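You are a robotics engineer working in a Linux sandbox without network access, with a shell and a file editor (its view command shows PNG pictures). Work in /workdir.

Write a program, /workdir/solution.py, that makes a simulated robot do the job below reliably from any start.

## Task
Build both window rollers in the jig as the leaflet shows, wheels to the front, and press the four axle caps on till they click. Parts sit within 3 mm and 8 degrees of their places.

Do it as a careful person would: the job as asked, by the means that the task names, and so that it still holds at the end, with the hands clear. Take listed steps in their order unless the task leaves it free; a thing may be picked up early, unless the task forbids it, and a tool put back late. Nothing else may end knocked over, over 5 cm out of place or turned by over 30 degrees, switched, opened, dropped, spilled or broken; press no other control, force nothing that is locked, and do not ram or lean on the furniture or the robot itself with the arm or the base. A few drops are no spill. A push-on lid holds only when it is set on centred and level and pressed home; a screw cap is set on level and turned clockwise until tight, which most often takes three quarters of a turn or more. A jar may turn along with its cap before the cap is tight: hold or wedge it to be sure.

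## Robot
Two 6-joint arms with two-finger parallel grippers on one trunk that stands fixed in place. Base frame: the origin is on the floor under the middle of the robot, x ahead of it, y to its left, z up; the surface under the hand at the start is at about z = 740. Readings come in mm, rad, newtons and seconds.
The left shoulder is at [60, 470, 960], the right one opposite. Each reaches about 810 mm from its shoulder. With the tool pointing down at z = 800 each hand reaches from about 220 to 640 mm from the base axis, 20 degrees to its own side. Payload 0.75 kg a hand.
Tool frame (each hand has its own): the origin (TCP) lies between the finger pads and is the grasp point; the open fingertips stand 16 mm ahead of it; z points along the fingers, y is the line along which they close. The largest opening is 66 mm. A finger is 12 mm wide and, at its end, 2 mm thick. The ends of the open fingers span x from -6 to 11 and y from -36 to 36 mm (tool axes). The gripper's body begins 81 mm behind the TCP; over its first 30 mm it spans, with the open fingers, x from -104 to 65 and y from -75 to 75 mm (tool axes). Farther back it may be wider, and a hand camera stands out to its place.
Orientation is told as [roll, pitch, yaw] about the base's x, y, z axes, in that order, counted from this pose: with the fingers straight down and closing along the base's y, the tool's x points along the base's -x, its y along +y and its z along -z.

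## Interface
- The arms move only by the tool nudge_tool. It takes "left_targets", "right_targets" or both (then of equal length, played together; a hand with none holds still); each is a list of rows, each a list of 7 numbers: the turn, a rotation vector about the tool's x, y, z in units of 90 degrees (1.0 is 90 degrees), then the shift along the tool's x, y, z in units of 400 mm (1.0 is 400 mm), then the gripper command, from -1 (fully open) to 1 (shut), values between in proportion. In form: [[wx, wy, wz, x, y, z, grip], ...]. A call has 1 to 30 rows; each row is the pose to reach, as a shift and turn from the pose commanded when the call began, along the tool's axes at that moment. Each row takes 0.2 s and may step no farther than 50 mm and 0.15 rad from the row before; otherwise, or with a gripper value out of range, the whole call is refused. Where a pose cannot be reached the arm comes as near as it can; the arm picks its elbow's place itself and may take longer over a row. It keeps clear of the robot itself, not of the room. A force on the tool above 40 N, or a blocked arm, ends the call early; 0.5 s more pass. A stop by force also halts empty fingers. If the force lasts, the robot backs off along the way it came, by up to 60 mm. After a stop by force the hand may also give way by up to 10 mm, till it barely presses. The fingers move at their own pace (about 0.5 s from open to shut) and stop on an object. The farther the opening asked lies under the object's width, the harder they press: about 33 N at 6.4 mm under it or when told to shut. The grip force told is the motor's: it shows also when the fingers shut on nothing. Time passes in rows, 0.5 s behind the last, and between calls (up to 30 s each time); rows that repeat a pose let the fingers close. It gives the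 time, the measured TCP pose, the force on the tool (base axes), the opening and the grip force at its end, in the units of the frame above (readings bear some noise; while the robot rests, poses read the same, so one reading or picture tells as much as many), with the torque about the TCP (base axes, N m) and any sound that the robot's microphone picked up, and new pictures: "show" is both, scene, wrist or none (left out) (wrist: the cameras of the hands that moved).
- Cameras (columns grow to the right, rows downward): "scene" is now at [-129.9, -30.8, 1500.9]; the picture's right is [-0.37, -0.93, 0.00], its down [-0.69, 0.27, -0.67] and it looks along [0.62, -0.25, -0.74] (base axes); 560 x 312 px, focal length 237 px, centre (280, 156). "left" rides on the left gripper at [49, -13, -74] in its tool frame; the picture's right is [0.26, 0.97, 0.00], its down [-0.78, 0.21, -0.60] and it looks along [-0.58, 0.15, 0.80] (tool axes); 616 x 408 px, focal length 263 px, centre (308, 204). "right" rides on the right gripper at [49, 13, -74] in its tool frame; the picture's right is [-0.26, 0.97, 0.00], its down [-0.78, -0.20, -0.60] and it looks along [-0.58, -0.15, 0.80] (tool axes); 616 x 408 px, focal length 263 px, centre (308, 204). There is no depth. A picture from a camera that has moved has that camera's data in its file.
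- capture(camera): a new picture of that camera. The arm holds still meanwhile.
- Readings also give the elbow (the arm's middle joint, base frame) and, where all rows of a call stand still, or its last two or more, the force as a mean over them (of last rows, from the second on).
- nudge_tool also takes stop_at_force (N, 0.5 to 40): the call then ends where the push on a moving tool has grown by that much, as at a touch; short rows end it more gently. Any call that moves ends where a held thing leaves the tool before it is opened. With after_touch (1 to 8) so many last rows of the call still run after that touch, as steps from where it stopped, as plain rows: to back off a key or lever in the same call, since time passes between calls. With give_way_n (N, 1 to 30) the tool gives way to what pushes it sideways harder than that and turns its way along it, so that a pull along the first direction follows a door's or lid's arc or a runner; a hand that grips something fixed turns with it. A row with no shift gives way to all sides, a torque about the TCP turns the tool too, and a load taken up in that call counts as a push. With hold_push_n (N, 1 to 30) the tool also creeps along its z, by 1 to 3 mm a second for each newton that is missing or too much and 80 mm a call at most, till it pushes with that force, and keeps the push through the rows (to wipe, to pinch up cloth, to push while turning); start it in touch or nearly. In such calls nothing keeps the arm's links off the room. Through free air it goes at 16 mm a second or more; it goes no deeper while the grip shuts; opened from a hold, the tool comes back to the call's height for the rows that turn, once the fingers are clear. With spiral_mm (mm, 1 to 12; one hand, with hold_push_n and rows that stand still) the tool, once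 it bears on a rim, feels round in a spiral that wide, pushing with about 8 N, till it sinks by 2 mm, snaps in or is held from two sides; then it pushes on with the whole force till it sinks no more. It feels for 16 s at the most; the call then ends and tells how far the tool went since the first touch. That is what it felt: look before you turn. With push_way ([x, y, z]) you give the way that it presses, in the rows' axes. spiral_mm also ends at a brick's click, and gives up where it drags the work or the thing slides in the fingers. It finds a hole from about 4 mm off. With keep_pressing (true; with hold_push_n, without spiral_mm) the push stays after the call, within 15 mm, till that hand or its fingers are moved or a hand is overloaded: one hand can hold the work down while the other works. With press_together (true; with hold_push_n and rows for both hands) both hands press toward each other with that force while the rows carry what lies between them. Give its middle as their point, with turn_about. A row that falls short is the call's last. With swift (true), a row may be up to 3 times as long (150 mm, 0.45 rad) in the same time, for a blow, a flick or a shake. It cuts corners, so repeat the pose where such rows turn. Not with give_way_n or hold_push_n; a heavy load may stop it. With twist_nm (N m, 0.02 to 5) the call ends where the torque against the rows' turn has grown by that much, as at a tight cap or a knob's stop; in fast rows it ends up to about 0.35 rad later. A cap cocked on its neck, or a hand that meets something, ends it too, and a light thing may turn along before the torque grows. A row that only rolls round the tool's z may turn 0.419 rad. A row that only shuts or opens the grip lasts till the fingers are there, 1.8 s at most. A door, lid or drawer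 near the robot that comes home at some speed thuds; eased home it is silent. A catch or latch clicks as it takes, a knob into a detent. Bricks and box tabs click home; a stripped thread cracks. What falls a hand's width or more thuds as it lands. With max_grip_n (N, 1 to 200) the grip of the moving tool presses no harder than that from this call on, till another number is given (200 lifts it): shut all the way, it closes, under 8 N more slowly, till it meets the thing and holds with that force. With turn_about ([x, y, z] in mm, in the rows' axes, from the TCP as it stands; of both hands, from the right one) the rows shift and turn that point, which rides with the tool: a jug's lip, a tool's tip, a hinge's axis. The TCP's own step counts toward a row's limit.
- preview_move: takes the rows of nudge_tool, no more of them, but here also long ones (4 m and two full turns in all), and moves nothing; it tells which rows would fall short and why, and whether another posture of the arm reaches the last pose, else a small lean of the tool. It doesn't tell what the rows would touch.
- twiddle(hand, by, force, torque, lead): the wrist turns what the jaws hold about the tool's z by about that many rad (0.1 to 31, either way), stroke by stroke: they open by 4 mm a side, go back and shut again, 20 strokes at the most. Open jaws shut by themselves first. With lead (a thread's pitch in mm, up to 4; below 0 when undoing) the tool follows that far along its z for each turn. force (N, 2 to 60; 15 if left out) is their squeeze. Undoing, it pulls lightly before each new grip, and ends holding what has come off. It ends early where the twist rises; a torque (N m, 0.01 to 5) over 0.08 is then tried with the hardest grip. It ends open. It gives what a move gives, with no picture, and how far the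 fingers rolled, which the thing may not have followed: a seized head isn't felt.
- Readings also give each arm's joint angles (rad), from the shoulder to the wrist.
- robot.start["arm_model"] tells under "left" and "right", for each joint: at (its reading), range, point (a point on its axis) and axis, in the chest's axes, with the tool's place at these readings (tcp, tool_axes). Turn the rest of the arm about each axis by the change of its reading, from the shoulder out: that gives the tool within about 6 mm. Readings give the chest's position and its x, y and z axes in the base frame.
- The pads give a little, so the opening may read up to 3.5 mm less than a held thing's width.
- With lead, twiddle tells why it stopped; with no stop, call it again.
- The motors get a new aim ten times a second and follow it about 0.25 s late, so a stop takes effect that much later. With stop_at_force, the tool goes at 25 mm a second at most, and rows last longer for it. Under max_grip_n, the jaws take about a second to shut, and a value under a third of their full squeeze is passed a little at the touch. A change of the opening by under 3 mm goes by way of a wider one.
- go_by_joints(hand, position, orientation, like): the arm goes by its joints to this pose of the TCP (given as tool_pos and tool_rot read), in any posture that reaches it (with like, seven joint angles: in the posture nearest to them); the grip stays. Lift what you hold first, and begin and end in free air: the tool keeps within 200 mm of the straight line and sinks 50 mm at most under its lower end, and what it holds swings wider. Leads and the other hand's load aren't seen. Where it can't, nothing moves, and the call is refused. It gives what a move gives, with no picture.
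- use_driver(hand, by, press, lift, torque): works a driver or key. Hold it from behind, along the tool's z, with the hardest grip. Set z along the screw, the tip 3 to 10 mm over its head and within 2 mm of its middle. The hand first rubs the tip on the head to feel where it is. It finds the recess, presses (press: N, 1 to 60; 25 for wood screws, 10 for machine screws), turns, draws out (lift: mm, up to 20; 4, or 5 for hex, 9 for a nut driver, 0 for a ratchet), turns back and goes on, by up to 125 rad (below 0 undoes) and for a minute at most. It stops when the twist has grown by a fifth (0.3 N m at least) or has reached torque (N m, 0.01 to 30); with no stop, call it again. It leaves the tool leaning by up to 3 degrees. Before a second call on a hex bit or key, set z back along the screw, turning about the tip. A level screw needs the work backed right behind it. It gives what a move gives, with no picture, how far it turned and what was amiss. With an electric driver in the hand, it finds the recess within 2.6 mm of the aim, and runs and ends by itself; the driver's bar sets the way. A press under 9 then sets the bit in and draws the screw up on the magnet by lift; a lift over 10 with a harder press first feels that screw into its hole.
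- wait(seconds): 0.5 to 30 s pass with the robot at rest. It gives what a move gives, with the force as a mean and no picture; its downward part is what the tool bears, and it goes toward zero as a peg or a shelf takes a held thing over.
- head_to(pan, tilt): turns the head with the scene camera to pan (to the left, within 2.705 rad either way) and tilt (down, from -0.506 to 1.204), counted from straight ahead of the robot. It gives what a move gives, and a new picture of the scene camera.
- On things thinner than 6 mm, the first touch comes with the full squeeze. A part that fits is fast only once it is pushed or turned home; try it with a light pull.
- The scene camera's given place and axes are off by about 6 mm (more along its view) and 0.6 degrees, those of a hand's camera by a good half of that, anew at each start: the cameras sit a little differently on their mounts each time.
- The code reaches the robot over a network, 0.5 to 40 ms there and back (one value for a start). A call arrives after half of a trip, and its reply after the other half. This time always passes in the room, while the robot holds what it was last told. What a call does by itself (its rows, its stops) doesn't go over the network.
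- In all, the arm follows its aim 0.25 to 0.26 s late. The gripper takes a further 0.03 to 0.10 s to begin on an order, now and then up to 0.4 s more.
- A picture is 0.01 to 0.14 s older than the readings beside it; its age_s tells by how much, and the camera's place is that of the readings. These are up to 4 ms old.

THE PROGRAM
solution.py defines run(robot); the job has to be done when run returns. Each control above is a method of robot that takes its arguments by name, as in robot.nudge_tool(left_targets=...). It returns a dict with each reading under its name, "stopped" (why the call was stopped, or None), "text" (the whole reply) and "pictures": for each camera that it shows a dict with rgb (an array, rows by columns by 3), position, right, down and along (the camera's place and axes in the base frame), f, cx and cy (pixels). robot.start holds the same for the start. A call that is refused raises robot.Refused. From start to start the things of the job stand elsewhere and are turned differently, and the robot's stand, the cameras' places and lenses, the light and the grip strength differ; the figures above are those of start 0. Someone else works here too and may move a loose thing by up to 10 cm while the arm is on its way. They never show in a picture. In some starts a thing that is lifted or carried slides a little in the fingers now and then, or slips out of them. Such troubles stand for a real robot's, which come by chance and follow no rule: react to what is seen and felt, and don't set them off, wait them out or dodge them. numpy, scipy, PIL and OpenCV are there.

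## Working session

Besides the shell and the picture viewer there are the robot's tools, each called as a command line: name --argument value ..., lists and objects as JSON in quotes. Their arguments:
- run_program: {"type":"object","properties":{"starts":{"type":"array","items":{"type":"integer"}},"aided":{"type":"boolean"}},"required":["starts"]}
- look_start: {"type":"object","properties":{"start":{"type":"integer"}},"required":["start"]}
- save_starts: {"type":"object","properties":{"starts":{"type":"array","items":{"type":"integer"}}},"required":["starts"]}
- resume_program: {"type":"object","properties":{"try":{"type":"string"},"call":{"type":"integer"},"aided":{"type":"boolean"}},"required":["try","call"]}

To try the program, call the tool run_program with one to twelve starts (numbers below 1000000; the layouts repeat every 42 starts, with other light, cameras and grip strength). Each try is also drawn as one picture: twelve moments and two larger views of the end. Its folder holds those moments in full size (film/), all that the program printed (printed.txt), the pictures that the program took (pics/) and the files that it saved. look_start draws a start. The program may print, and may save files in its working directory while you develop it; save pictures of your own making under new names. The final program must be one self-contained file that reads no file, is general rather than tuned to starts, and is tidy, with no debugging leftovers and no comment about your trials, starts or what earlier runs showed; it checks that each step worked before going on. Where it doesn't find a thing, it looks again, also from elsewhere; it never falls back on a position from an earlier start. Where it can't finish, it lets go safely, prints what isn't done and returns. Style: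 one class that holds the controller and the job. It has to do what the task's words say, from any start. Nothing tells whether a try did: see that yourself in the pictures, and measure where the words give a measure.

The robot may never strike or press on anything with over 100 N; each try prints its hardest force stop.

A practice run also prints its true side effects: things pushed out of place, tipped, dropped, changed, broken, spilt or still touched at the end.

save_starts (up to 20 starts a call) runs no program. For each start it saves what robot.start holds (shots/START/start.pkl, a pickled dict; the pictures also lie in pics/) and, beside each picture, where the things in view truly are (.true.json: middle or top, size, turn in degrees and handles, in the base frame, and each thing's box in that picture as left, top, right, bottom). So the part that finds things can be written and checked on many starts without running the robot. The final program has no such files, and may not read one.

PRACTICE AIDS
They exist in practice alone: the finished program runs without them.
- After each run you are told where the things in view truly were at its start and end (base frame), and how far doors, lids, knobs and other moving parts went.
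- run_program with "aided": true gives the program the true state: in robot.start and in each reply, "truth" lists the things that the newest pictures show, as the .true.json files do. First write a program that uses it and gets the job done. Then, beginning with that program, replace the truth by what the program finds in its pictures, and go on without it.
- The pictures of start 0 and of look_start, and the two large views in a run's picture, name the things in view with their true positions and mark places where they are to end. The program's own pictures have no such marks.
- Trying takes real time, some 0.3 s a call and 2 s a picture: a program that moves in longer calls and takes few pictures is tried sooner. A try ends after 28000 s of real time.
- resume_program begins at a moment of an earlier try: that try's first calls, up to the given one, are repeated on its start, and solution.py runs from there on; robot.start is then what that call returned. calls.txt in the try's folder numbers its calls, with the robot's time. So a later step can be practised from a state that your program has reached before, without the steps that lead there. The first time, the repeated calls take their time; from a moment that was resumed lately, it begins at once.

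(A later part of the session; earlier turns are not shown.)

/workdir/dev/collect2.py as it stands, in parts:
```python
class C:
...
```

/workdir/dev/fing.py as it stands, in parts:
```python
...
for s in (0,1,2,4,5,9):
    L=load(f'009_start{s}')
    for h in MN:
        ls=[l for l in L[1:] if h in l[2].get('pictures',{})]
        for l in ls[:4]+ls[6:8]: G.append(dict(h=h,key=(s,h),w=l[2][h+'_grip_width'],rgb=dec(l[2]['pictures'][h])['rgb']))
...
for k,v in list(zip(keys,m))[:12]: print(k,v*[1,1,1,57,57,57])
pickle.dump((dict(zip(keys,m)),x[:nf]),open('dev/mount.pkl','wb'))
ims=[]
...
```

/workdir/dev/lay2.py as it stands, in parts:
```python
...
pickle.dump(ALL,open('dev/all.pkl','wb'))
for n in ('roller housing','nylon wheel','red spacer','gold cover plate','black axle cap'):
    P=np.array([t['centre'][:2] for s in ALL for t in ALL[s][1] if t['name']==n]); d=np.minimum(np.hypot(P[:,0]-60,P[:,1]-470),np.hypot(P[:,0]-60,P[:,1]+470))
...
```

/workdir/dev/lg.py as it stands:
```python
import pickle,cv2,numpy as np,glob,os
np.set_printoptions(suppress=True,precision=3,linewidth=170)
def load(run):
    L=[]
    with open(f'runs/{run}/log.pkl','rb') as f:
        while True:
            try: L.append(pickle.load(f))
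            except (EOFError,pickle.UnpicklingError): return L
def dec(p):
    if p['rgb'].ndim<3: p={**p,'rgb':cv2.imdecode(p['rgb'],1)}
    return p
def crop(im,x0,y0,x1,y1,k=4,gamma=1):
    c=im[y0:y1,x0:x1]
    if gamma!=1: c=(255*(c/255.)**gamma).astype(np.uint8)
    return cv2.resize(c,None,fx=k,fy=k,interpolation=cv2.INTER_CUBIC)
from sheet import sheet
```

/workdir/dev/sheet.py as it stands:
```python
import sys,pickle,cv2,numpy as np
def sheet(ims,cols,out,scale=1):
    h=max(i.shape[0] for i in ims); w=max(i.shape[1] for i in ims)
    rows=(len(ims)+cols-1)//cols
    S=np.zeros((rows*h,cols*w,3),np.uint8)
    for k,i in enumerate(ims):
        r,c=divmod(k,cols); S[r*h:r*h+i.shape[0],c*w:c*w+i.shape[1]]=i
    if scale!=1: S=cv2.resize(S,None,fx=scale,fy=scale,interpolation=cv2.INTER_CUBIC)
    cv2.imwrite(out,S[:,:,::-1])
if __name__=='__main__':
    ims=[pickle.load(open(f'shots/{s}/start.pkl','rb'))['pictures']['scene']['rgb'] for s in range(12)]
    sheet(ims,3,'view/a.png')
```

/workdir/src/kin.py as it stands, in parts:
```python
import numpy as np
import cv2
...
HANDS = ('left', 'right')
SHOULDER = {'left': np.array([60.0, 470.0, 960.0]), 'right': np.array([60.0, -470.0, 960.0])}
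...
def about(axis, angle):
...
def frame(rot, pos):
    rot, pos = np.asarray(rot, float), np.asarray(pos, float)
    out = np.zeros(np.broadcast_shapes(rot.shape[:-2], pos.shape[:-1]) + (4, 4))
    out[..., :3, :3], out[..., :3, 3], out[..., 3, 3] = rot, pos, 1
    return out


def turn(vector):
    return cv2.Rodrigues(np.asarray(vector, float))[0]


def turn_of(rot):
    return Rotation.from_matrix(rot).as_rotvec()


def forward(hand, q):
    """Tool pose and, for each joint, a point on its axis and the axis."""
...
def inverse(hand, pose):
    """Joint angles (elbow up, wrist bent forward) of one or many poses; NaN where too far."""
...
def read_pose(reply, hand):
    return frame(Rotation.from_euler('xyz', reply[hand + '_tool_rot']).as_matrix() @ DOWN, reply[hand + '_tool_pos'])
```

View /workdir/view/a.png

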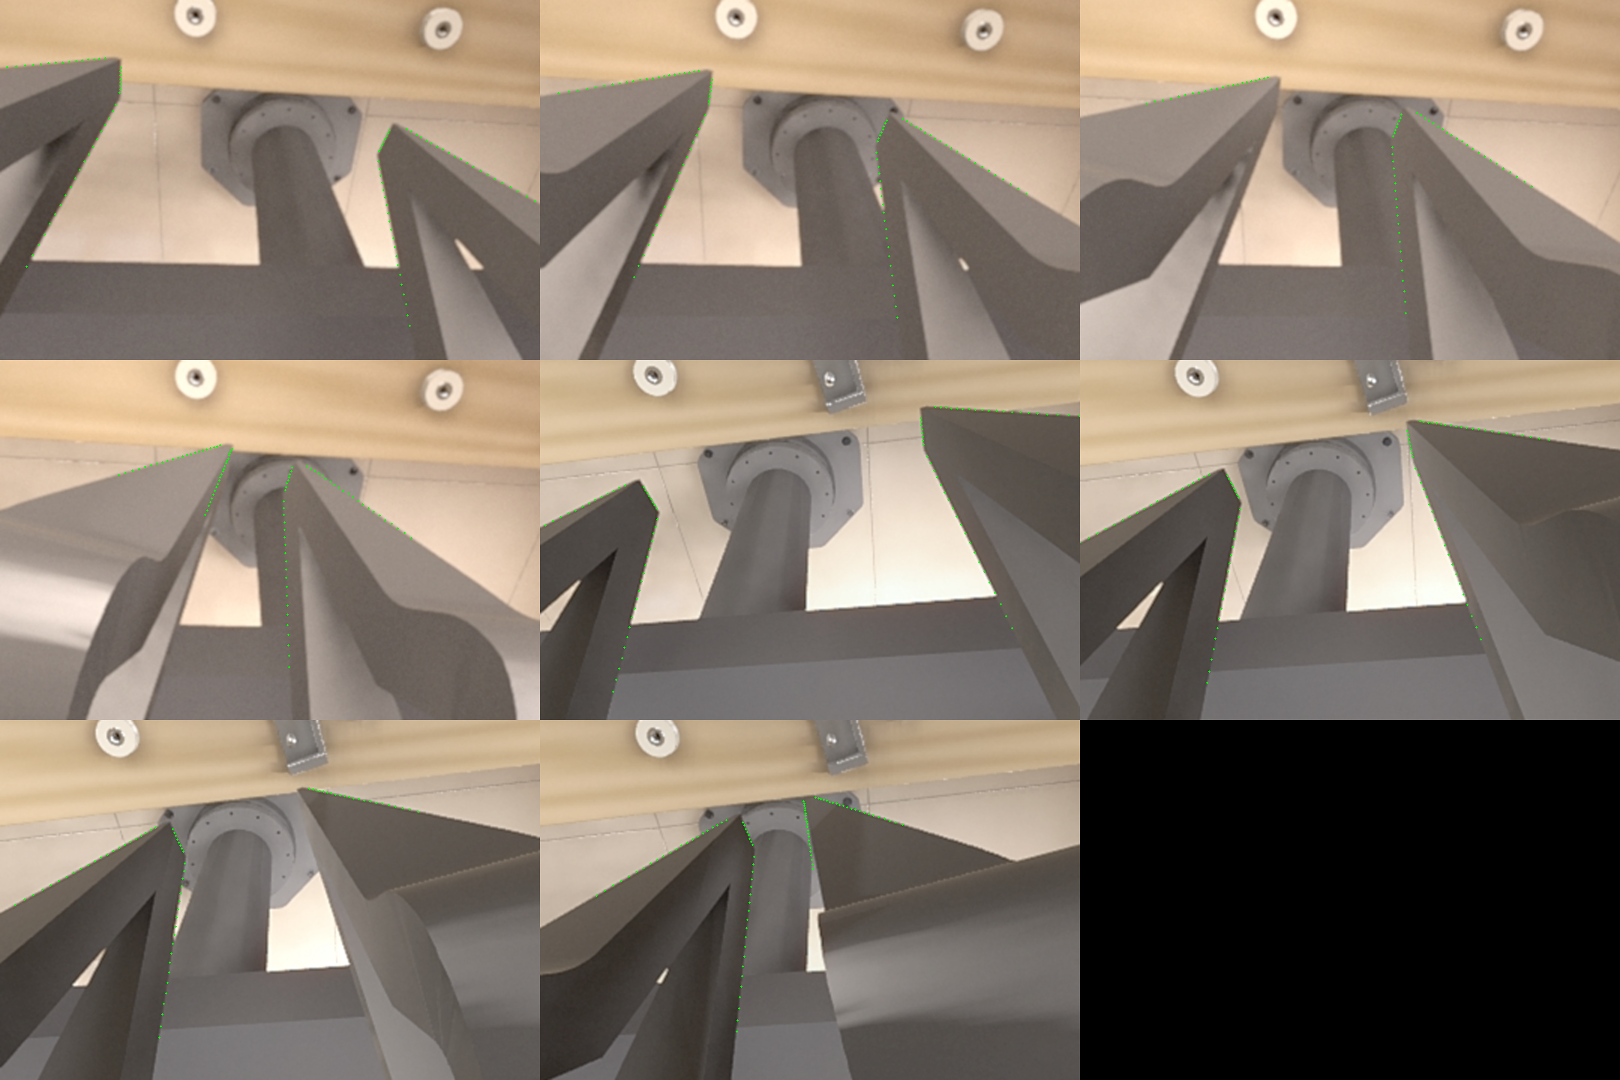

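```bash
cd /workdir && cat > src/shapes.py <<'E'


def new_shape():
    return SimpleNamespace(boxes=[], posts=[], lines=[], rings=[], tubes=[])


def add_box(shape, x, y, z, edges='tbv'):
    """A box with those of its top, bottom and vertical edges that show in pictures."""
    x, y = sorted(x), sorted(y)
    shape.boxes.append(list(zip(x, y, z)))
    corners = [(x[0], y[0]), (x[1], y[0]), (x[1], y[1]), (x[0], y[1])]
    for a, b in zip(corners, corners[1:] + corners[:1]):
        ends = {'t': ((*a, z[1]), (*b, z[1])), 'b': ((*a, z[0]), (*b, z[0])), 'v': ((*a, z[0]), (*a, z[1]))}
        shape.lines += [ends[edge] for edge in edges]


def add_post(shape, x, y, radius, z, edges='tv'):
    shape.posts.append((x, y, radius, *z))
    shape.rings += [(x, y, radius, z[edge == 't']) for edge in edges if edge in 'tb']
    if 'v' in edges:
        shape.tubes.append((x, y, radius, *z))


def jig_shape(D):
    shape, top = new_shape(), D['jh']
    add_box(shape, (-D['jx'], D['jx']), (-D['jy'], D['jy']), (0, top), 'tv')
    for row in (-D['row'], D['row']):
        for side in (-1, 1):
            shape.rings.append((np.sign(row) * D['sx'], side * D['sy'], D['sr'], top + D['sh']))
            add_box(shape, (row + side * D['rt'], row + side * D['ro']), (-D['rl'], D['rl']), (top, top + D['rh']), 't')
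            add_box(shape, (row - D['el'], row + D['el']), (side * D['et'], side * D['eo']), (top, top + D['eh']), 't')
            shape.lines += [((row + side * x, -D['rl'], top), (row + side * x, D['rl'], top)) for x in (D['ri'], D['ro'])]
            shape.lines += [((row - D['el'], side * y, top), (row + D['el'], side * y, top)) for y in (D['ei'], D['eo'])]
    return shape


def housing_shape(D):
    shape, end, floor, top = new_shape(), D['he'], D['hf'], D['hh']
    L, W = D['hl'], D['hb']
    add_box(shape, (-end, end), (-W, W), (0, floor), '')
    add_box(shape, (-end, end), (D['hw'], W), (0, top), 't')
    shape.lines += [((-L, y, 0), (L, y, 0)) for y in (-W, W)]
    shape.lines += [((-end, y, floor), (end, y, floor)) for y in (-W, D['hw'])]
    for side in (-1, 1):
        add_box(shape, (side * end, side * L), (-W, W), (0, D['hh2']), 'tv')
        shape.lines += [((side * x, -W, z), (side * x, W, z)) for x, z in ((L, 0), (end, floor))]
        add_post(shape, side * D['ax'], D['ay'], D['ar'], (floor, D['ah']))
        add_post(shape, side * D['px'], D['py'], D['pr'], (floor, D['ph']))
    return shape


def plate_shape(D):
    shape = new_shape()
    add_box(shape, (-D['pl'], D['pl']), (-D['pb'], D['pb']), (0, D['pt']), 't')
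    add_box(shape, (-D['tl'], D['tl']), (D['ty'] - D['tw'], D['ty'] + D['tw']), (D['pt'], D['th']))
    shape.rings += [(x, D['oy'], D['or'], D['pt']) for x in (-D['ox'], D['ox'])]
    return shape


def spacer_shape(D):
    shape = new_shape()
    add_box(shape, (-D['kx'], D['kx']), (-D['ky'], D['ky']), (0, D['kh']))
    shape.rings += [(x, 0, D['kr'], D['kh']) for x in (-D['kp'], D['kp'])]
    return shape


def wheel_shape(D):
    shape = new_shape()
    add_post(shape, 0, 0, D['wr'], (0, D['wh']), 'tb')
    shape.rings += [(0, 0, radius, D['wh']) for radius in (D['wb'], D['wi'])]
    return shape


def cap_shape(D):
    shape = new_shape()
    add_post(shape, 0, 0, D['cr'], (0, D['cs']), 'tbv')
    add_post(shape, 0, 0, D['ct'], (D['cs'], D['ch']), 't')
    return shape


def finger_shape(width):
    """The edges by which both fingers stand out in their own camera, in tool axes."""
    shape = new_shape()
    for side in (-1, 1):
        tip = np.array([[8.42, 2.0, 16.2], [-1.33, 0, 16.2], [8.42, 0, 16.2]]) + [0, width / 2, 0]
        lines = [(tip[0], tip[0] + [6.97, 14.55, -34]), (tip[1], tip[1] + [-14.83, 4.03, -42]), (tip[1], tip[2])]
        shape.lines += list(np.array(lines) * [1, side, 1])
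    return sampled(shape)


def sampled(shape, counts=None):
    """Adds points along the shape's edges, a millimetre apart, with their directions."""
    points, tangents = [], []
    for k, (a, b) in enumerate(np.array(shape.lines, float)):
        length = np.linalg.norm(b - a)
        count = counts[k] if counts else max(1, int(length))
        points.append(a + np.outer((np.arange(count) + 0.5) / count, b - a))
        tangents.append(np.tile((b - a) / length, (count, 1)))
    for k, (x, y, radius, z) in enumerate(shape.rings, len(shape.lines)):
        angle = np.linspace(0, 2 * np.pi, counts[k] if counts else int(2 * np.pi * radius), endpoint=False)
        points.append(np.c_[x + radius * np.cos(angle), y + radius * np.sin(angle), 0 * angle + z])
        tangents.append(np.c_[-np.sin(angle), np.cos(angle), 0 * angle])
    shape.counts = [len(p) for p in points]
    shape.strands = np.repeat(np.arange(len(points)), shape.counts)
    shape.points, shape.tangents = np.vstack(points), np.vstack(tangents)
    shape.boxes = np.array(shape.boxes, float).reshape(-1, 2, 3)
    shape.radius = np.hypot(*shape.points[:, :2].T).max()
    shape.height = shape.points[:, 2].max()
    return shape


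DIM = dict(jh=16.5, jx=66.3, jy=83.7, sx=57.9, sy=75.8, sr=3.6, sh=0.6, row=34, ri=15.6, rt=16.75, ro=21.4, rh=3.6, rl=50,
           ei=56.8, et=57.7, eo=64.2, eh=7.4, el=15, hl=56, hb=15, he=48.3, hf=4.1, hw=10.5, hh=14.6, hh2=14.6, ax=31, ay=-7, ar=2.75, ah=25.5,
           px=6.5, py=-3.2, pr=1.7, ph=12.5, pl=56, pb=15, pt=2.3, tl=12, ty=4, tw=1.55, th=17.8, ox=31, oy=-7, kx=12.3, ky=10.4, kh=9.8, kp=6.5, kr=2.25,
           wr=14.8, wh=9.3, wb=6.7, wi=3.2, cr=6.95, cs=10, ct=5.05, ch=12)
DIM['or'] = 3.5
MAKERS = dict(jig=jig_shape, housing=housing_shape, wheel=wheel_shape, spacer=spacer_shape, plate=plate_shape, cap=cap_shape)
SHAPES = {kind: sampled(make(DIM)) for kind, make in MAKERS.items()}
E
cat > src/vision.py <<'E'


def apply(pose, points):
    return points @ np.swapaxes(pose[..., :3, :3], -1, -2) + pose[..., None, :3, 3]


def shifted(pose, twist):
    """The pose moved and turned about its own origin, along the axes it is given in."""
    return frame(turn(twist[3:]) @ pose[:3, :3], pose[:3, 3] + twist[:3])


def outline(shape, eye):
    """Edge points, their directions and strand numbers, with the sides of round parts as seen from the eye."""
    points, tangents, strands = [shape.points], [shape.tangents], [shape.strands]
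    for x, y, radius, low, high in shape.tubes:
        way = eye[:2] - (x, y)
        spread = np.arccos(min(1.0, radius / max(np.hypot(*way), 1e-6)))
        z = np.linspace(low + 0.5, high - 0.5, max(2, round((high - low) / 3) * 3))
        for angle in np.arctan2(way[1], way[0]) + np.array([spread, -spread]):
            points.append(np.c_[0 * z + x + radius * np.cos(angle), 0 * z + y + radius * np.sin(angle), z])
            tangents.append(np.tile([0.0, 0.0, 1.0], (len(z), 1)))
            strands.append(np.full(len(z), strands[-1][-1] + 1))
    return np.vstack(points), np.vstack(tangents), np.concatenate(strands)


def covered(shape, eye, points, grow):
    """Which points lie behind the shape, grown by so much, when seen from the eye."""
    rays = points - eye
    rays[np.abs(rays) < 1e-9] = 1e-9
    a, b = (shape.boxes[:, :1] - grow - eye) / rays, (shape.boxes[:, 1:] + grow - eye) / rays
    enter, leave = np.minimum(a, b).max(2), np.maximum(a, b).min(2)
    hidden = ((enter < leave) & (enter < 1) & (leave > 0)).any(0)
    for x, y, radius, low, high in shape.posts:
        way = eye[:2] - (x, y)
        square, middle = (rays[:, :2] ** 2).sum(1), rays[:, :2] @ way
        root = np.sqrt(np.maximum(middle ** 2 - square * (way @ way - (radius + grow) ** 2), 0))
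        a, b = (low - grow - eye[2]) / rays[:, 2], (high + grow - eye[2]) / rays[:, 2]
        enter = np.maximum((-middle - root) / square, np.minimum(a, b))
        leave = np.minimum((-middle + root) / square, np.maximum(a, b))
        hidden |= (enter < leave) & (enter < 1) & (leave > 0)
    return hidden


def prepare(picture):
    """A picture with what the matching needs: log colours and a coarse and a fine field of edge directions."""
    log = np.log(picture['rgb'].astype(np.float32) + 20)
    view = SimpleNamespace(rgb=picture['rgb'], f=picture['f'], log=cv2.GaussianBlur(log, (0, 0), 0.5), fields=[],
                           centre=np.array([picture['cx'], picture['cy']]) - 0.5, size=np.array(log.shape[1::-1]))
    for blur, floor in ((1.4, 0.018), (0.7, 0.035)):
        smooth = cv2.GaussianBlur(log, (0, 0), blur)
        slope = (cv2.Scharr(smooth, -1, 1, 0) + 1j * cv2.Scharr(smooth, -1, 0, 1)) / 32
        view.fields.append((slope ** 2).sum(2) / ((np.abs(slope) ** 2).sum(2) + floor ** 2))
    return view


def project(view, points):
    return view.f * points[..., :2] / np.maximum(points[..., 2:], 1.0) + view.centre


def pixel_slopes(view, points, origin):
    """How the pixels of points (camera axes) move with a shift and a turn about the origin."""
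    lens = np.zeros((len(points), 2, 3))
    lens[:, 0, 0] = lens[:, 1, 1] = 1
    lens[:, :, 2] = -points[:, :2] / points[:, 2:]
    lens *= (view.f / points[:, 2])[:, None, None]
    return np.concatenate([lens, np.cross((points - origin)[:, None], lens)], 2)


def lookup(image, pixels):
    column = np.clip(pixels[..., 0] + 0.5, 0, image.shape[1] - 1).astype(int)
    return image[np.clip(pixels[..., 1] + 0.5, 0, image.shape[0] - 1).astype(int), column]


def visible_edges(view, shape, pose, others=(), gap=2.0, masked=True):
    """The edges that a shape at this pose (camera axes) would show, about gap pixels apart."""
    eye = -pose[:3, :3].T @ pose[:3, 3]
    own, tangents, strands = outline(shape, eye)
    points = apply(pose, own)
    pixels = project(view, points)
    along = project(view, points + 0.1 * tangents @ pose[:3, :3].T) - pixels
    length = np.linalg.norm(along, axis=1) + 1e-9
    keep = np.diff(np.floor(np.cumsum(np.minimum(10 * length / gap, 1))), prepend=0) > 0
    keep &= (points[:, 2] > 20) & (length * points[:, 2] > 0.025 * view.f)
    keep[keep] = ~covered(shape, eye, own[keep], -0.12)
    total = keep.sum()
    if masked:
        keep &= (pixels > 3).all(1) & (pixels < view.size - 4).all(1) & ~lookup(view.mask, pixels)
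    for other, place in others:
        back = np.linalg.inv(place)
        keep[keep] = ~covered(other, back[:3, 3], apply(back, points[keep]), -0.12)
    return SimpleNamespace(own=own[keep], points=points[keep], pixels=pixels[keep], strands=strands[keep], total=total,
                           index=np.flatnonzero(keep), normals=along[keep, ::-1] * [-1, 1] / length[keep, None])


def agreement(field, edges, shifts=np.zeros((1, 2))):
    """How well the picture's edges run along the model's, from 0 to 1, at each shift."""
    wanted = (edges.normals[:, 0] - 1j * edges.normals[:, 1]) ** 2
    return (lookup(field, edges.pixels + shifts[:, None]) @ wanted).real / max(len(wanted), 1)


def nearest_edges(view, edges, reach):
    """For each model point the distance along its normal to an edge in the picture, and that edge's strength."""
    steps = np.arange(-reach - 1, reach + 1.01, 0.25)
    spots = (edges.pixels[:, None] + edges.normals[:, None] * steps[:, None]).astype(np.float32)
    profile = cv2.remap(view.log, spots, None, cv2.INTER_CUBIC, borderMode=cv2.BORDER_REPLICATE)
    slope, steps = profile[:, 4:] - profile[:, :-4], steps[2:-2]
    pooled, count = slope.copy(), np.ones(len(slope))
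    same = (np.diff(edges.strands) == 0) & (np.linalg.norm(np.diff(edges.pixels, axis=0), axis=1) < 8)
    pooled[1:] += slope[:-1] * same[:, None, None]
    pooled[:-1] += slope[1:] * same[:, None, None]
    count[1:] += same
    count[:-1] += same
    strength = np.linalg.norm(pooled, axis=2) / count[:, None]
    before, at, after = strength[:, :-2], strength[:, 1:-1], strength[:, 2:]
    peaks = np.where((at >= after) & (at > before), at, 0)
    best = np.arange(len(at)), (np.sqrt(peaks) * np.exp(-(steps[1:-1] / reach) ** 2)).argmax(1)
    fine = 0.125 * (before - after)[best] / np.minimum((before - 2 * at + after)[best], -1e-6)
    return steps[1:-1][best[1]] + np.clip(fine, -0.25, 0.25), peaks[best]


def refine(view, shape, pose, spread, twist, others=(), masked=True):
    """Draws the shape onto the picture's edges; pose and spread are what was expected (camera axes)."""
    weight = np.linalg.inv(spread)
    for reach in (4, 3, 2, 1.5, 1.5):
        place = shifted(pose, twist)
        edges = visible_edges(view, shape, place, others, masked=masked)
        if len(edges.own) < 12:
            return None
        gaps, strength = nearest_edges(view, edges, reach)
        slopes = np.einsum('ni,nij->nj', edges.normals, pixel_slopes(view, edges.points, place[:3, 3]))
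        base = np.clip((strength - 0.015) / 0.1, 0, 1) * 12 / np.sqrt(len(gaps)) / 0.3 ** 2 / 4
        step = np.zeros(6)
        for scale in (0.6, 0.4, 0.3):
            trust = base / (1 + ((gaps - slopes @ step) / (scale * reach)) ** 2)
            gained = slopes.T @ (slopes * trust[:, None])
            step = np.linalg.solve(gained + weight, slopes.T @ (trust * gaps) - weight @ twist)
        twist = twist + step
    edges = visible_edges(view, shape, shifted(pose, twist), others, masked=masked)
    return SimpleNamespace(twist=twist, pose=shifted(pose, twist), spread=np.linalg.inv(gained + weight), edges=edges,
                           score=agreement(view.fields[1], edges)[0], surprise=np.sqrt(twist @ weight @ twist))


def match(view, shape, pose, spread, others=(), masked=True, tries=2):
    """Searches for a shape wherever the spread of its pose lets it be, and returns the best fit."""
    edges = visible_edges(view, shape, pose, others, 4.0, masked)
    if len(edges.own) < max(8, 0.2 * edges.total):
        return None
    slopes = pixel_slopes(view, edges.points, pose[:3, 3])
    mean = slopes.mean(0)
    cloud = mean @ spread @ mean.T + 0.5 * np.eye(2)
    reach = min(3.2 * np.sqrt(np.linalg.eigvalsh(cloud)[1]), 130)
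    shifts = np.mgrid[-reach:reach:2, -reach:reach:2].reshape(2, -1).T
    odds = np.einsum('ni,ij,nj->n', shifts, np.linalg.inv(cloud), shifts)
    shifts, odds = shifts[odds < 11], odds[odds < 11]
    steer = spread @ mean.T @ np.linalg.inv(cloud)
    root = np.linalg.cholesky(spread - steer @ mean @ spread + 1e-12 * np.eye(6))
    bends = np.einsum('ni,nij->nj', edges.normals, slopes - mean) @ root / np.sqrt(len(slopes))
    _, sizes, modes = np.linalg.svd(bends, full_matrices=False)
    counts = [min(int(2.5 * size / 1.5), most) for size, most in zip(sizes, (6, 2))]
    found = []
    for a in range(-counts[0], counts[0] + 1):
        for b in range(-counts[1], counts[1] + 1):
            amount = np.array([a, b]) * 2.5 / (np.array(counts) + 0.5)
            twist = root @ (amount @ modes[:2])
            trial = visible_edges(view, shape, shifted(pose, twist), others, max(4.0, len(slopes) / 30), masked)
            scores = agreement(view.fields[0], trial, shifts) - 0.004 * (odds + amount @ amount)
            found.append((scores.max(), twist + steer @ shifts[scores.argmax()]))
    found.sort(key=lambda item: -item[0])
    fits = [refine(view, shape, pose, spread, twist, others, masked) for _, twist in found[:tries]]
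    return max(filter(None, fits), key=lambda fit: fit.score, default=None)


def finger_corners(width):
    """Corners of two convex pieces of each finger, in tool axes."""
    tip = [(-1.4, 0, 16.2), (8.5, 0, 16.2), (-1.4, 2, 16.2), (8.5, 2, 16.2)]
    waist = [(-16.3, 3.4, -26), (17.3, 3.4, -26), (-16.3, 20, -26), (17.3, 20, -26)]
    root = [(-27, 2.5, -56), (27, 2.5, -56), (-27, 26, -56), (27, 26, -56)]
    pieces = np.array([tip + waist, waist + root]) + [0, width / 2, 0]
    return np.concatenate([pieces, pieces * [1, -1, 1]])


def finger_mask(view, mount, width):
    mask = np.zeros(view.rgb.shape[:2], np.uint8)
    for piece in finger_corners(width):
        pixels = project(view, apply(np.linalg.inv(mount), piece))
        cv2.fillConvexPoly(mask, cv2.convexHull(np.clip(pixels, -4000, 4000).round().astype(np.int32)), 1)
    return cv2.dilate(mask, np.ones((5, 5))) > 0
E
sed -i 's/^import numpy as np$/from types import SimpleNamespace\n\nimport numpy as np/' src/kin.py
cat > dev/ana.py <<'E'
from lg import *
for f in ('kin','shapes','vision'): exec(open(f'src/{f}.py').read())
KIND={'roller housing':'housing','gold cover plate':'plate','red spacer':'spacer','nylon wheel':'wheel','black axle cap':'cap'}
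MOUNT={h:frame(Rotation.from_matrix(np.array([[s*.2559,.9667,0],[-.7757,s*.2053,-.5967],[-.5769,s*.1528,.8024]]).T).as_matrix(),[48.56,-s*12.9,-73.5]) for h,s in(('left',1),('right',-1))}
JIG={0:(585,-54),1:(485,46),2:(585,-4),4:(485,-54),5:(535,-4),9:(535,-104)}
def truth(L):
    T={}
    for l in L:
        for t in l[2].get('truth',[]):
            if t['name'] in KIND: T[(KIND[t['name']],*t['centre'][:2])]=t['yaw']
    return [(k[0],frame(about(2,np.radians(y)),[k[1],k[2],740])) for k,y in T.items()]
def cross(v): return np.cross(np.eye(3),v)
def draw(view,fits,k=2):
    im=crop(view.rgb,0,0,616,408,k,.8); m=cv2.resize(view.mask.astype(np.uint8),None,fx=k,fy=k,interpolation=0)>0; im[m,2]=np.minimum(im[m,2].astype(int)+50,255)
    for name,f in fits:
        for u in f.edges.pixels: im[tuple(np.clip(((u+.5)*k-.5).round().astype(int)[::-1],0,np.array(im.shape[:2])-1))]=(0,255,0)
        u=(f.edges.pixels.max(0)*k).astype(int); cv2.putText(im,f'{name[:2]} {f.score:.2f}',tuple(u),0,.45,(255,255,255))
    return im
if __name__=='__main__':
  import time
  MM=pickle.load(open('dev/mount.pkl','rb'))[0]; OUT=[]; ims=[]
  for s in JIG:
    L=load(f'009_start{s}'); TH=[('jig',frame(np.eye(3),[*JIG[s],740]))]+truth(L); t0=time.time()
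    for h in HANDS:
        m=MM[s,h]; mount=MOUNT[h]@frame(turn(m[3:]),m[:3]); off=np.zeros(6); P=np.diag([.02,.02,.02,.06,.06,.06])**2
        ls=[l for l in L[1:] if h in l[2].get('pictures',{})][5:]
        for rep in range(2):
          for l in ls:
            o=l[2]; v=prepare(dec(o['pictures'][h])); v.mask=finger_mask(v,mount,66); q=inverse(h,read_pose(o,h))
            x=np.r_[off,np.zeros(6)]; C=np.zeros((12,12)); C[:6,:6]=P; C[6:,6:]=np.diag([3,3,3,.015,.015,.015])**2; fits=[]
            def cam(x):
                T,pp,ax=forward(h,q+x[:6]); return shifted(T,x[6:])@mount,T,pp,ax
            for kind,pose in sorted(TH,key=lambda t:-SHAPES[t[0]].radius):
                K,T,pp,ax=cam(x); p=pose[:3,3]; R=np.kron(np.eye(2),K[:3,:3].T)
                J=-R@np.hstack([np.vstack([np.cross(ax,p-pp).T,ax.T]),np.block([[np.eye(3),-cross(p-T[:3,3])],[np.zeros((3,3)),np.eye(3)]])])
                N=R@np.diag([.4,.4,.1,.001,.001,.006] if kind!='jig' else [1,1,.1,.001,.001,.004])**2@R.T; S=J@C@J.T+N
                rel=np.linalg.inv(K)@pose
                if np.linalg.norm(rel[:3,3])>480: continue
                f=match(v,SHAPES[kind],rel,S)
                if f is None: continue
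                fits.append((kind,f))
                if f.score<(.3 if kind=='jig' else .4) or len(f.edges.own)<.4*f.edges.total: 
                    if not any(a.score>.3 for _,a in fits) and rep==0 and P[3,3]>.03**2: break
                    continue
                G=C@J.T@np.linalg.inv(S); x=x+G@f.twist; C=C-G@(S-f.spread)@G.T; f.used=1
            off=x[:6]; P=C[:6,:6]+1e-6*np.eye(6)
            if rep:
                K,T,pp,ax=cam(x); J=np.hstack([np.vstack([np.cross(ax,T[:3,3]-pp).T,ax.T]),np.eye(6)])
                OUT.append(dict(s=s,h=h,q=q,tool=K@np.linalg.inv(mount),cov=J@C@J.T,K=K,fits=fits,o={k:o[k] for k in o if k not in('pictures','truth')},pic=o['pictures'][h]))
                if l is ls[3] and s in (0,4): ims.append(draw(v,fits,1.3))
        print(s,h,np.degrees(off).round(2),time.time()-t0)
  pickle.dump(OUT,open('dev/cams.pkl','wb')); sheet(ims,2,'view/a.png')
  for k in SHAPES: print(k,np.percentile([f.score for o in OUT for n,f in o['fits'] if n==k],[2,10,25,50,90]))
E
time timeout 550 python3 dev/ana.py
```

```text
0 left [ 0.49 -0.21  0.13 -1.33 -0.1  -0.9 ] 6.502915859222412
0 right [-1.71  0.8  -1.81  2.5   4.12  1.2 ] 13.523085355758667
1 left [-0.94 -0.39  0.78  1.64 -1.66  2.42] 4.957490682601929
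1 right [-0.38 -0.24  0.21  0.99 -0.01  2.92] 11.044492959976196
2 left [ 1.   -0.83  1.02 -3.43 -1.25 -0.9 ] 3.7548611164093018
2 right [ 0.03  0.25 -0.29 -0.79  0.57 -3.71] 8.644102096557617
4 left [-1.65  0.21  0.01  4.38 -0.86  0.81] 6.18620228767395
4 right [ 1.13 -0.62  1.1  -1.55 -2.28  2.17] 13.500808715820312
5 left [ 1.07  0.4  -0.84 -1.45  2.1  -1.51] 4.726193428039551
5 right [ 1.04  0.9  -1.67 -2.82  1.45  2.87] 10.826789379119873
9 left [ 0.69 -1.22  1.94 -3.22 -2.59  0.41] 5.942074775695801
9 right [-0.26 -1.3   2.14  2.31 -2.77  1.  ] 12.765594244003296
jig [0.569 0.65  0.688 0.743 0.8  ]
housing [0.525 0.599 0.658 0.71  0.812]
wheel [0.684 0.757 0.803 0.855 0.939]
spacer [0.297 0.696 0.759 0.805 0.866]
plate [0.597 0.698 0.741 0.787 0.882]
cap [0.423 0.638 0.697 0.753 0.838]
real	1m11.216s
user	2m10.092s
sys	0m1.059s
```

View /workdir/view/a.png

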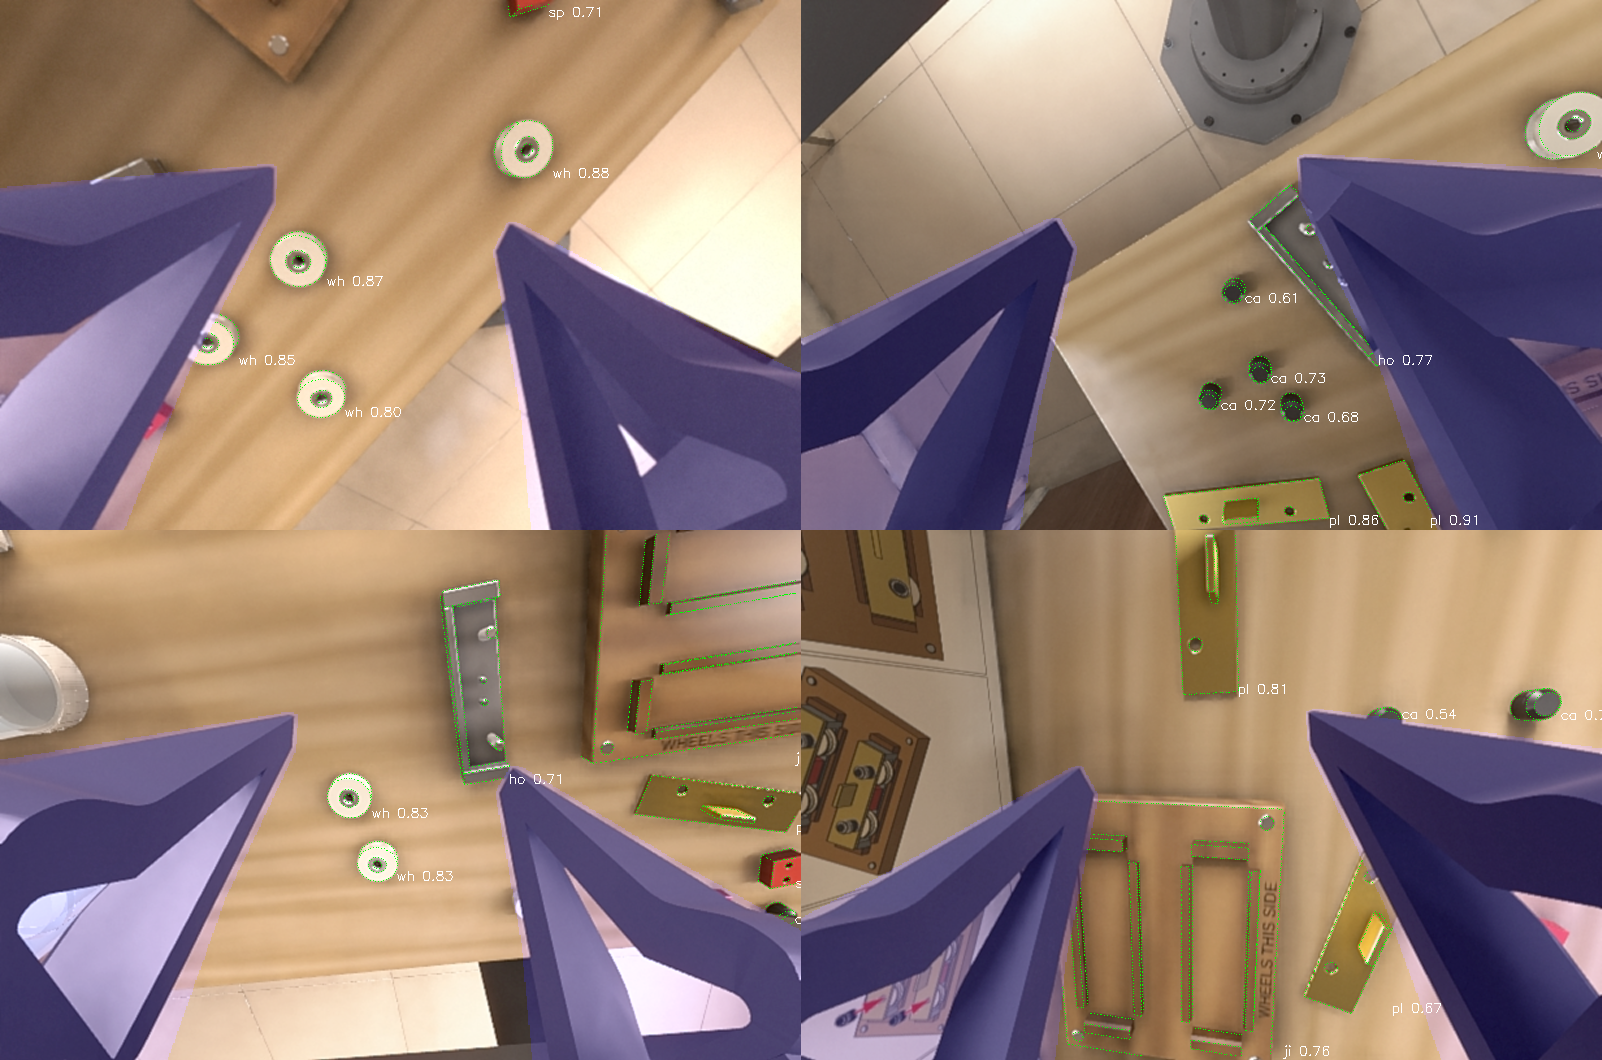

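```bash
cd /workdir && cat > dev/err.py <<'E'
from ana import *
from scipy.optimize import least_squares
O=pickle.load(open('dev/cams.pkl','rb'))
O=[o for o in O if sum(hasattr(f,'used') for _,f in o['fits'])>=3]
def torques(h,q):
    T,pp,ax=forward(h,q); c=[(pp[1]+pp[2])/2,(pp[2]+pp[3])/2,pp[3]+.45*(T[:3,3]-pp[3])]; m=[.8,.75,.85]; t=np.zeros(6)
    for j in (1,2,3,4):
        for k in range({1:0,2:1}.get(j,2),3): t[j]+=np.cross((c[k]-pp[j])/1000,[0,0,-9.81*m[k]])@ax[j]
    return t
for o in O: o['t']=torques(o['h'],o['q'])
keys=sorted({(o['s'],o['h']) for o in O})
def res(x,G,mode,raw=False):
    r=[]
    for o in G:
        d=x[:6].copy()
        if mode>=1: d+=o['t']*np.r_[0,x[12:15],x[14],0]*1e-3
        if mode>=3: d+=x[21:27]*(o['q']-[0,.6,1.2,0,1.2,0])*[1,1,1,1,1,.3]
        T=forward(o['h'],o['q']+d)[0]@frame(turn(x[9:12]),x[6:9])
        if mode>=2: S=SHOULDER[o['h']]; T=frame(turn(x[18:21]),S+x[15:18])@frame(np.eye(3),-S)@T
        e=np.r_[o['tool'][:3,3]-T[:3,3],turn_of(o['tool'][:3,:3]@T[:3,:3].T)]
        r.append(e if raw else np.linalg.solve(np.linalg.cholesky(o['cov']+np.diag([.2]*3+[.001]*3)**2),e))
    if raw: return np.array(r)
    return np.r_[np.ravel(r),x/np.r_[[.05]*6,[.5]*3,[.003]*3,[10]*3,[3]*3,[.01]*3,[.02]*6]]
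for mode in (0,1,2,3):
  print('mode',mode); R=[]
  for k in keys:
    G=[o for o in O if (o['s'],o['h'])==k]; f=least_squares(res,np.zeros(27),args=(G,mode),x_scale='jac',loss='soft_l1',max_nfev=15); r=res(f.x,G,mode,True); R.append(r)
    if mode<3: print(k,len(G),np.degrees(f.x[:6]).round(1),f.x[6:9].round(1),f.x[12:15].round(1),f.x[15:18].round(1),np.degrees(f.x[18:21]).round(1),'rms',(r.std(0)*[1,1,1,57,57,57]).round(1))
  print((np.vstack(R).std(0)*[1,1,1,57,57,57]).round(2))
print('meas',np.median([np.sqrt(np.diag(o['cov'])) for o in O],0)*[1,1,1,57,57,57])
E
time timeout 550 python3 dev/err.py
```

```text
mode 0
(0, 'left') 14 [ 0.6 -0.1  0.2 -1.6 -0.3 -0.8] [ 0.1 -0.4 -1. ] [0. 0. 0.] [0. 0. 0.] [0. 0. 0.] rms [1.5 0.7 1.4 0.3 0.6 0.1]
(0, 'right') 16 [-1.7  0.8 -1.7  2.3  3.9  1.3] [-0.3 -0.7 -0.5] [0. 0. 0.] [0. 0. 0.] [0. 0. 0.] rms [1.6 1.6 1.5 0.4 0.5 0.1]
(1, 'left') 16 [-0.9 -0.4  0.7  1.6 -1.6  2.5] [-0.  -0.1 -0.1] [0. 0. 0.] [0. 0. 0.] [0. 0. 0.] rms [0.7 0.8 0.6 0.1 0.2 0.1]
(1, 'right') 14 [-0.4 -0.1  0.1  1.1 -0.   2.8] [-0.2 -0.3 -1. ] [0. 0. 0.] [0. 0. 0.] [0. 0. 0.] rms [0.9 0.9 0.6 0.3 0.3 0.1]
(2, 'left') 16 [ 0.9 -0.9  1.1 -3.3 -1.4 -1.1] [-0.3  0.5 -0.3] [0. 0. 0.] [0. 0. 0.] [0. 0. 0.] rms [1.5 2.3 1.1 0.5 0.3 0.2]
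(2, 'right') 16 [-0.1  0.3 -0.2 -0.7  0.4 -3.8] [ 0.  -0.2 -1. ] [0. 0. 0.] [0. 0. 0.] [0. 0. 0.] rms [0.9 1.  2.  0.6 0.4 0.1]
(4, 'left') 15 [-1.8  0.3 -0.   4.6 -0.8  0.8] [-0.4 -0.6 -0.2] [0. 0. 0.] [0. 0. 0.] [0. 0. 0.] rms [1.2 0.5 0.7 0.3 0.4 0.1]
(4, 'right') 16 [ 1.2 -0.6  0.9 -1.6 -2.1  2.2] [-0.6  0.9  1. ] [0. 0. 0.] [0. 0. 0.] [0. 0. 0.] rms [0.9 1.  0.9 0.1 0.4 0.2]
(5, 'left') 16 [ 1.1  0.5 -1.  -1.4  2.2 -1.5] [-0.3  0.3 -0.6] [0. 0. 0.] [0. 0. 0.] [0. 0. 0.] rms [1.6 0.6 1.4 0.1 0.4 0.1]
(5, 'right') 16 [ 1.   0.9 -1.7 -2.8  1.5  3.1] [-0.   0.3 -0.1] [0. 0. 0.] [0. 0. 0.] [0. 0. 0.] rms [0.8 2.  1.2 0.5 0.4 0.2]
(9, 'left') 15 [ 0.5 -0.9  1.4 -2.9 -2.3 -0. ] [-0.9  0.2 -1.1] [0. 0. 0.] [0. 0. 0.] [0. 0. 0.] rms [1.5 1.6 1.  0.3 0.3 0.1]
(9, 'right') 16 [-0.2 -1.2  1.8  2.3 -2.6  1. ] [-0.9  1.2  0.2] [0. 0. 0.] [0. 0. 0.] [0. 0. 0.] rms [0.9 1.1 0.8 0.2 0.2 0.1]
[1.29 1.47 1.2  0.39 0.4  0.14]
mode 1
(0, 'left') 14 [ 0.6 -0.3  0.5 -1.6 -0.3 -0.8] [ 0.1 -0.4 -1.1] [ 0.5 -1.5 -0.3] [0. 0. 0.] [0. 0. 0.] rms [1.5 0.7 1.4 0.3 0.6 0.1]
(0, 'right') 16 [-1.7  2.2 -1.8  2.4  4.   1.3] [ 0.1 -0.9 -3.2] [-2.1 -0.8 -7.6] [0. 0. 0.] [0. 0. 0.] rms [1.6 1.7 1.5 0.4 0.5 0.1]
(1, 'left') 16 [-0.9 -0.7  0.8  1.7 -1.6  2.4] [ 0.  -0.2  0.6] [ 0.5 -0.1  5.9] [0. 0. 0.] [0. 0. 0.] rms [0.7 0.7 0.6 0.1 0.2 0.1]
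(1, 'right') 14 [-0.4 -0.7  0.7  1.   0.   2.8] [-0.2 -0.2 -0.5] [ 1.2 -3.1  4.5] [0. 0. 0.] [0. 0. 0.] rms [0.9 0.9 0.6 0.3 0.3 0.1]
(2, 'left') 16 [ 0.9 -1.7  2.  -3.3 -1.3 -1.2] [-0.3  0.4  0.3] [ 1.7 -4.8  9. ] [0. 0. 0.] [0. 0. 0.] rms [1.5 2.4 1.  0.5 0.4 0.2]
(2, 'right') 16 [-0.1  0.7 -0.  -0.7  0.4 -3.5] [-0.  -0.1 -1.5] [-0.7 -1.2 -3.3] [0. 0. 0.] [0. 0. 0.] rms [0.9 1.  2.  0.6 0.4 0.1]
(4, 'left') 15 [-1.7  0.2 -0.   4.5 -0.8  0.4] [-0.6 -0.6 -0.2] [ 0.1 -0.1 -4.3] [0. 0. 0.] [0. 0. 0.] rms [1.2 0.5 0.7 0.3 0.3 0.1]
(4, 'right') 16 [ 1.2 -0.7  0.6 -1.6 -2.1  1.8] [-0.4  0.9  0.4] [ 0.4  1.1 -2.2] [0. 0. 0.] [0. 0. 0.] rms [0.9 1.  0.8 0.1 0.4 0.2]
(5, 'left') 16 [ 1.1  1.2 -1.8 -1.5  2.1 -1.4] [-0.1  0.6 -1.7] [-1.3  4.2 -7.8] [0. 0. 0.] [0. 0. 0.] rms [1.7 0.7 1.  0.2 0.4 0.1]
(5, 'right') 16 [ 1.   1.1 -1.5 -2.8  1.4  2.7] [-0.1  0.3 -0.8] [-0.2 -1.3 -5.9] [0. 0. 0.] [0. 0. 0.] rms [0.8 2.  1.2 0.5 0.4 0.2]
(9, 'left') 15 [ 0.5 -2.3  2.6 -3.  -2.4  0.1] [-1.   0.1  0.3] [ 2.3 -4.7  6.9] [0. 0. 0.] [0. 0. 0.] rms [1.5 1.8 0.6 0.3 0.3 0.1]
(9, 'right') 16 [-0.2 -2.5  2.3  2.3 -2.7  0.9] [-0.2  0.9  1.4] [ 2.3 -1.  18.9] [0. 0. 0.] [0. 0. 0.] rms [0.9 1.1 0.7 0.2 0.2 0.1]
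[1.25 1.47 1.12 0.38 0.39 0.13]
mode 2
(0, 'left') 14 [ 0.6 -0.9  0.7 -1.6 -0.4 -0.8] [-0.  -0.5 -0.1] [ 0.7 -1.4  2.3] [ 0.5 -0.8  1.7] [0.3 0.3 0. ] rms [1.5 0.8 1.4 0.3 0.6 0.1]
(0, 'right') 16 [-0.4  0.2 -0.   2.2  3.6  2.4] [-0.1 -0.5 -0.3] [ 0.  -0.7  1.3] [12.8 -4.7 -0.7] [ 0.6  0.1 -0. ] rms [1.6 0.8 1.7 0.4 0.6 0.1]
(1, 'left') 16 [-0.6  0.1  0.3  1.8 -1.5  2.7] [ 0.  -0.1 -0.5] [ 0.2 -1.1 -0.7] [-3.8 -0.3 -0.3] [-0.2 -0.  -0. ] rms [0.7 0.5 0.5 0.1 0.2 0.1]
(1, 'right') 14 [-0.3 -0.6  0.5  1.   0.1  2.9] [-0.3 -0.2 -0.5] [ 1.2 -3.3  1.4] [-0.1 -1.1  0.5] [-0.   0.1 -0. ] rms [0.9 0.9 0.6 0.3 0.3 0.1]
(2, 'left') 16 [ 0.4 -0.1  0.  -2.8 -1.2 -1.3] [ 0.1 -0.3 -0.4] [-0.2 -0.6  0.7] [-2.7  4.   1.4] [-0.3  0.5  0.4] rms [1.  2.2 0.5 0.5 0.3 0.2]
(2, 'right') 16 [ 0.1  0.1  0.5 -0.6  0.2 -3.4] [-0.   0.  -0.1] [-0.3 -0.9  1.1] [ 2.9 -0.   1.8] [-0.3 -0.   0.1] rms [0.9 0.9 2.1 0.6 0.4 0.1]
(4, 'left') 15 [-1.1  0.2  0.1  4.4 -0.9  0.9] [-0.3 -0.4 -0.1] [ 0.3  0.6 -0.9] [-1.5 -2.4 -0.1] [-0.1 -0.2 -0.3] rms [1.  0.5 0.7 0.2 0.3 0.1]
(4, 'right') 16 [ 0.8  0.1 -0.3 -2.  -1.9  1.8] [-0.3  0.5 -0. ] [ 0.1 -0.4  4.1] [-6.2 -0.4  0.6] [0.3 0.4 0. ] rms [0.8 0.7 0.9 0.1 0.4 0.1]
(5, 'left') 16 [ 0.5 -0.7  0.  -1.4  1.8 -2. ] [-0.  -0.  -0.2] [ 0.3  1.9 -0.7] [ 7.1  0.1 -0.7] [0.1 0.2 0. ] rms [1.4 0.4 0.8 0.1 0.4 0.1]
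(5, 'right') 16 [ 1.1 -0.5 -0.5 -3.   1.3  2.6] [-0.2  0.1 -0.5] [ 1.3 -2.  -1.6] [ 0.6  2.8 -1.3] [-0.   0.3 -0.2] rms [0.6 1.9 1.2 0.5 0.4 0.2]
(9, 'left') 15 [ 1.   0.3 -0.5 -3.  -2.1  0.5] [-0.1  0.  -0.2] [-0.4  1.7  1. ] [-8.4  1.9  3. ] [0.  0.2 0. ] rms [0.7 0.7 0.5 0.3 0.3 0.1]
(9, 'right') 16 [-0.6 -0.4  0.1  2.4 -2.4  0.5] [-0.2  0.4 -0.1] [0.1 0.1 4.6] [-7.1 -2.7  1.4] [-0.3  0.1 -0. ] rms [0.4 0.5 0.5 0.2 0.2 0.1]
[1.05 1.08 1.11 0.35 0.39 0.12]
mode 3
[1.06 1.07 1.11 0.34 0.4  0.12]
meas [0.345 0.348 0.238 0.091 0.109 0.082]
real	0m49.976s
user	0m49.901s
sys	0m0.212s
```

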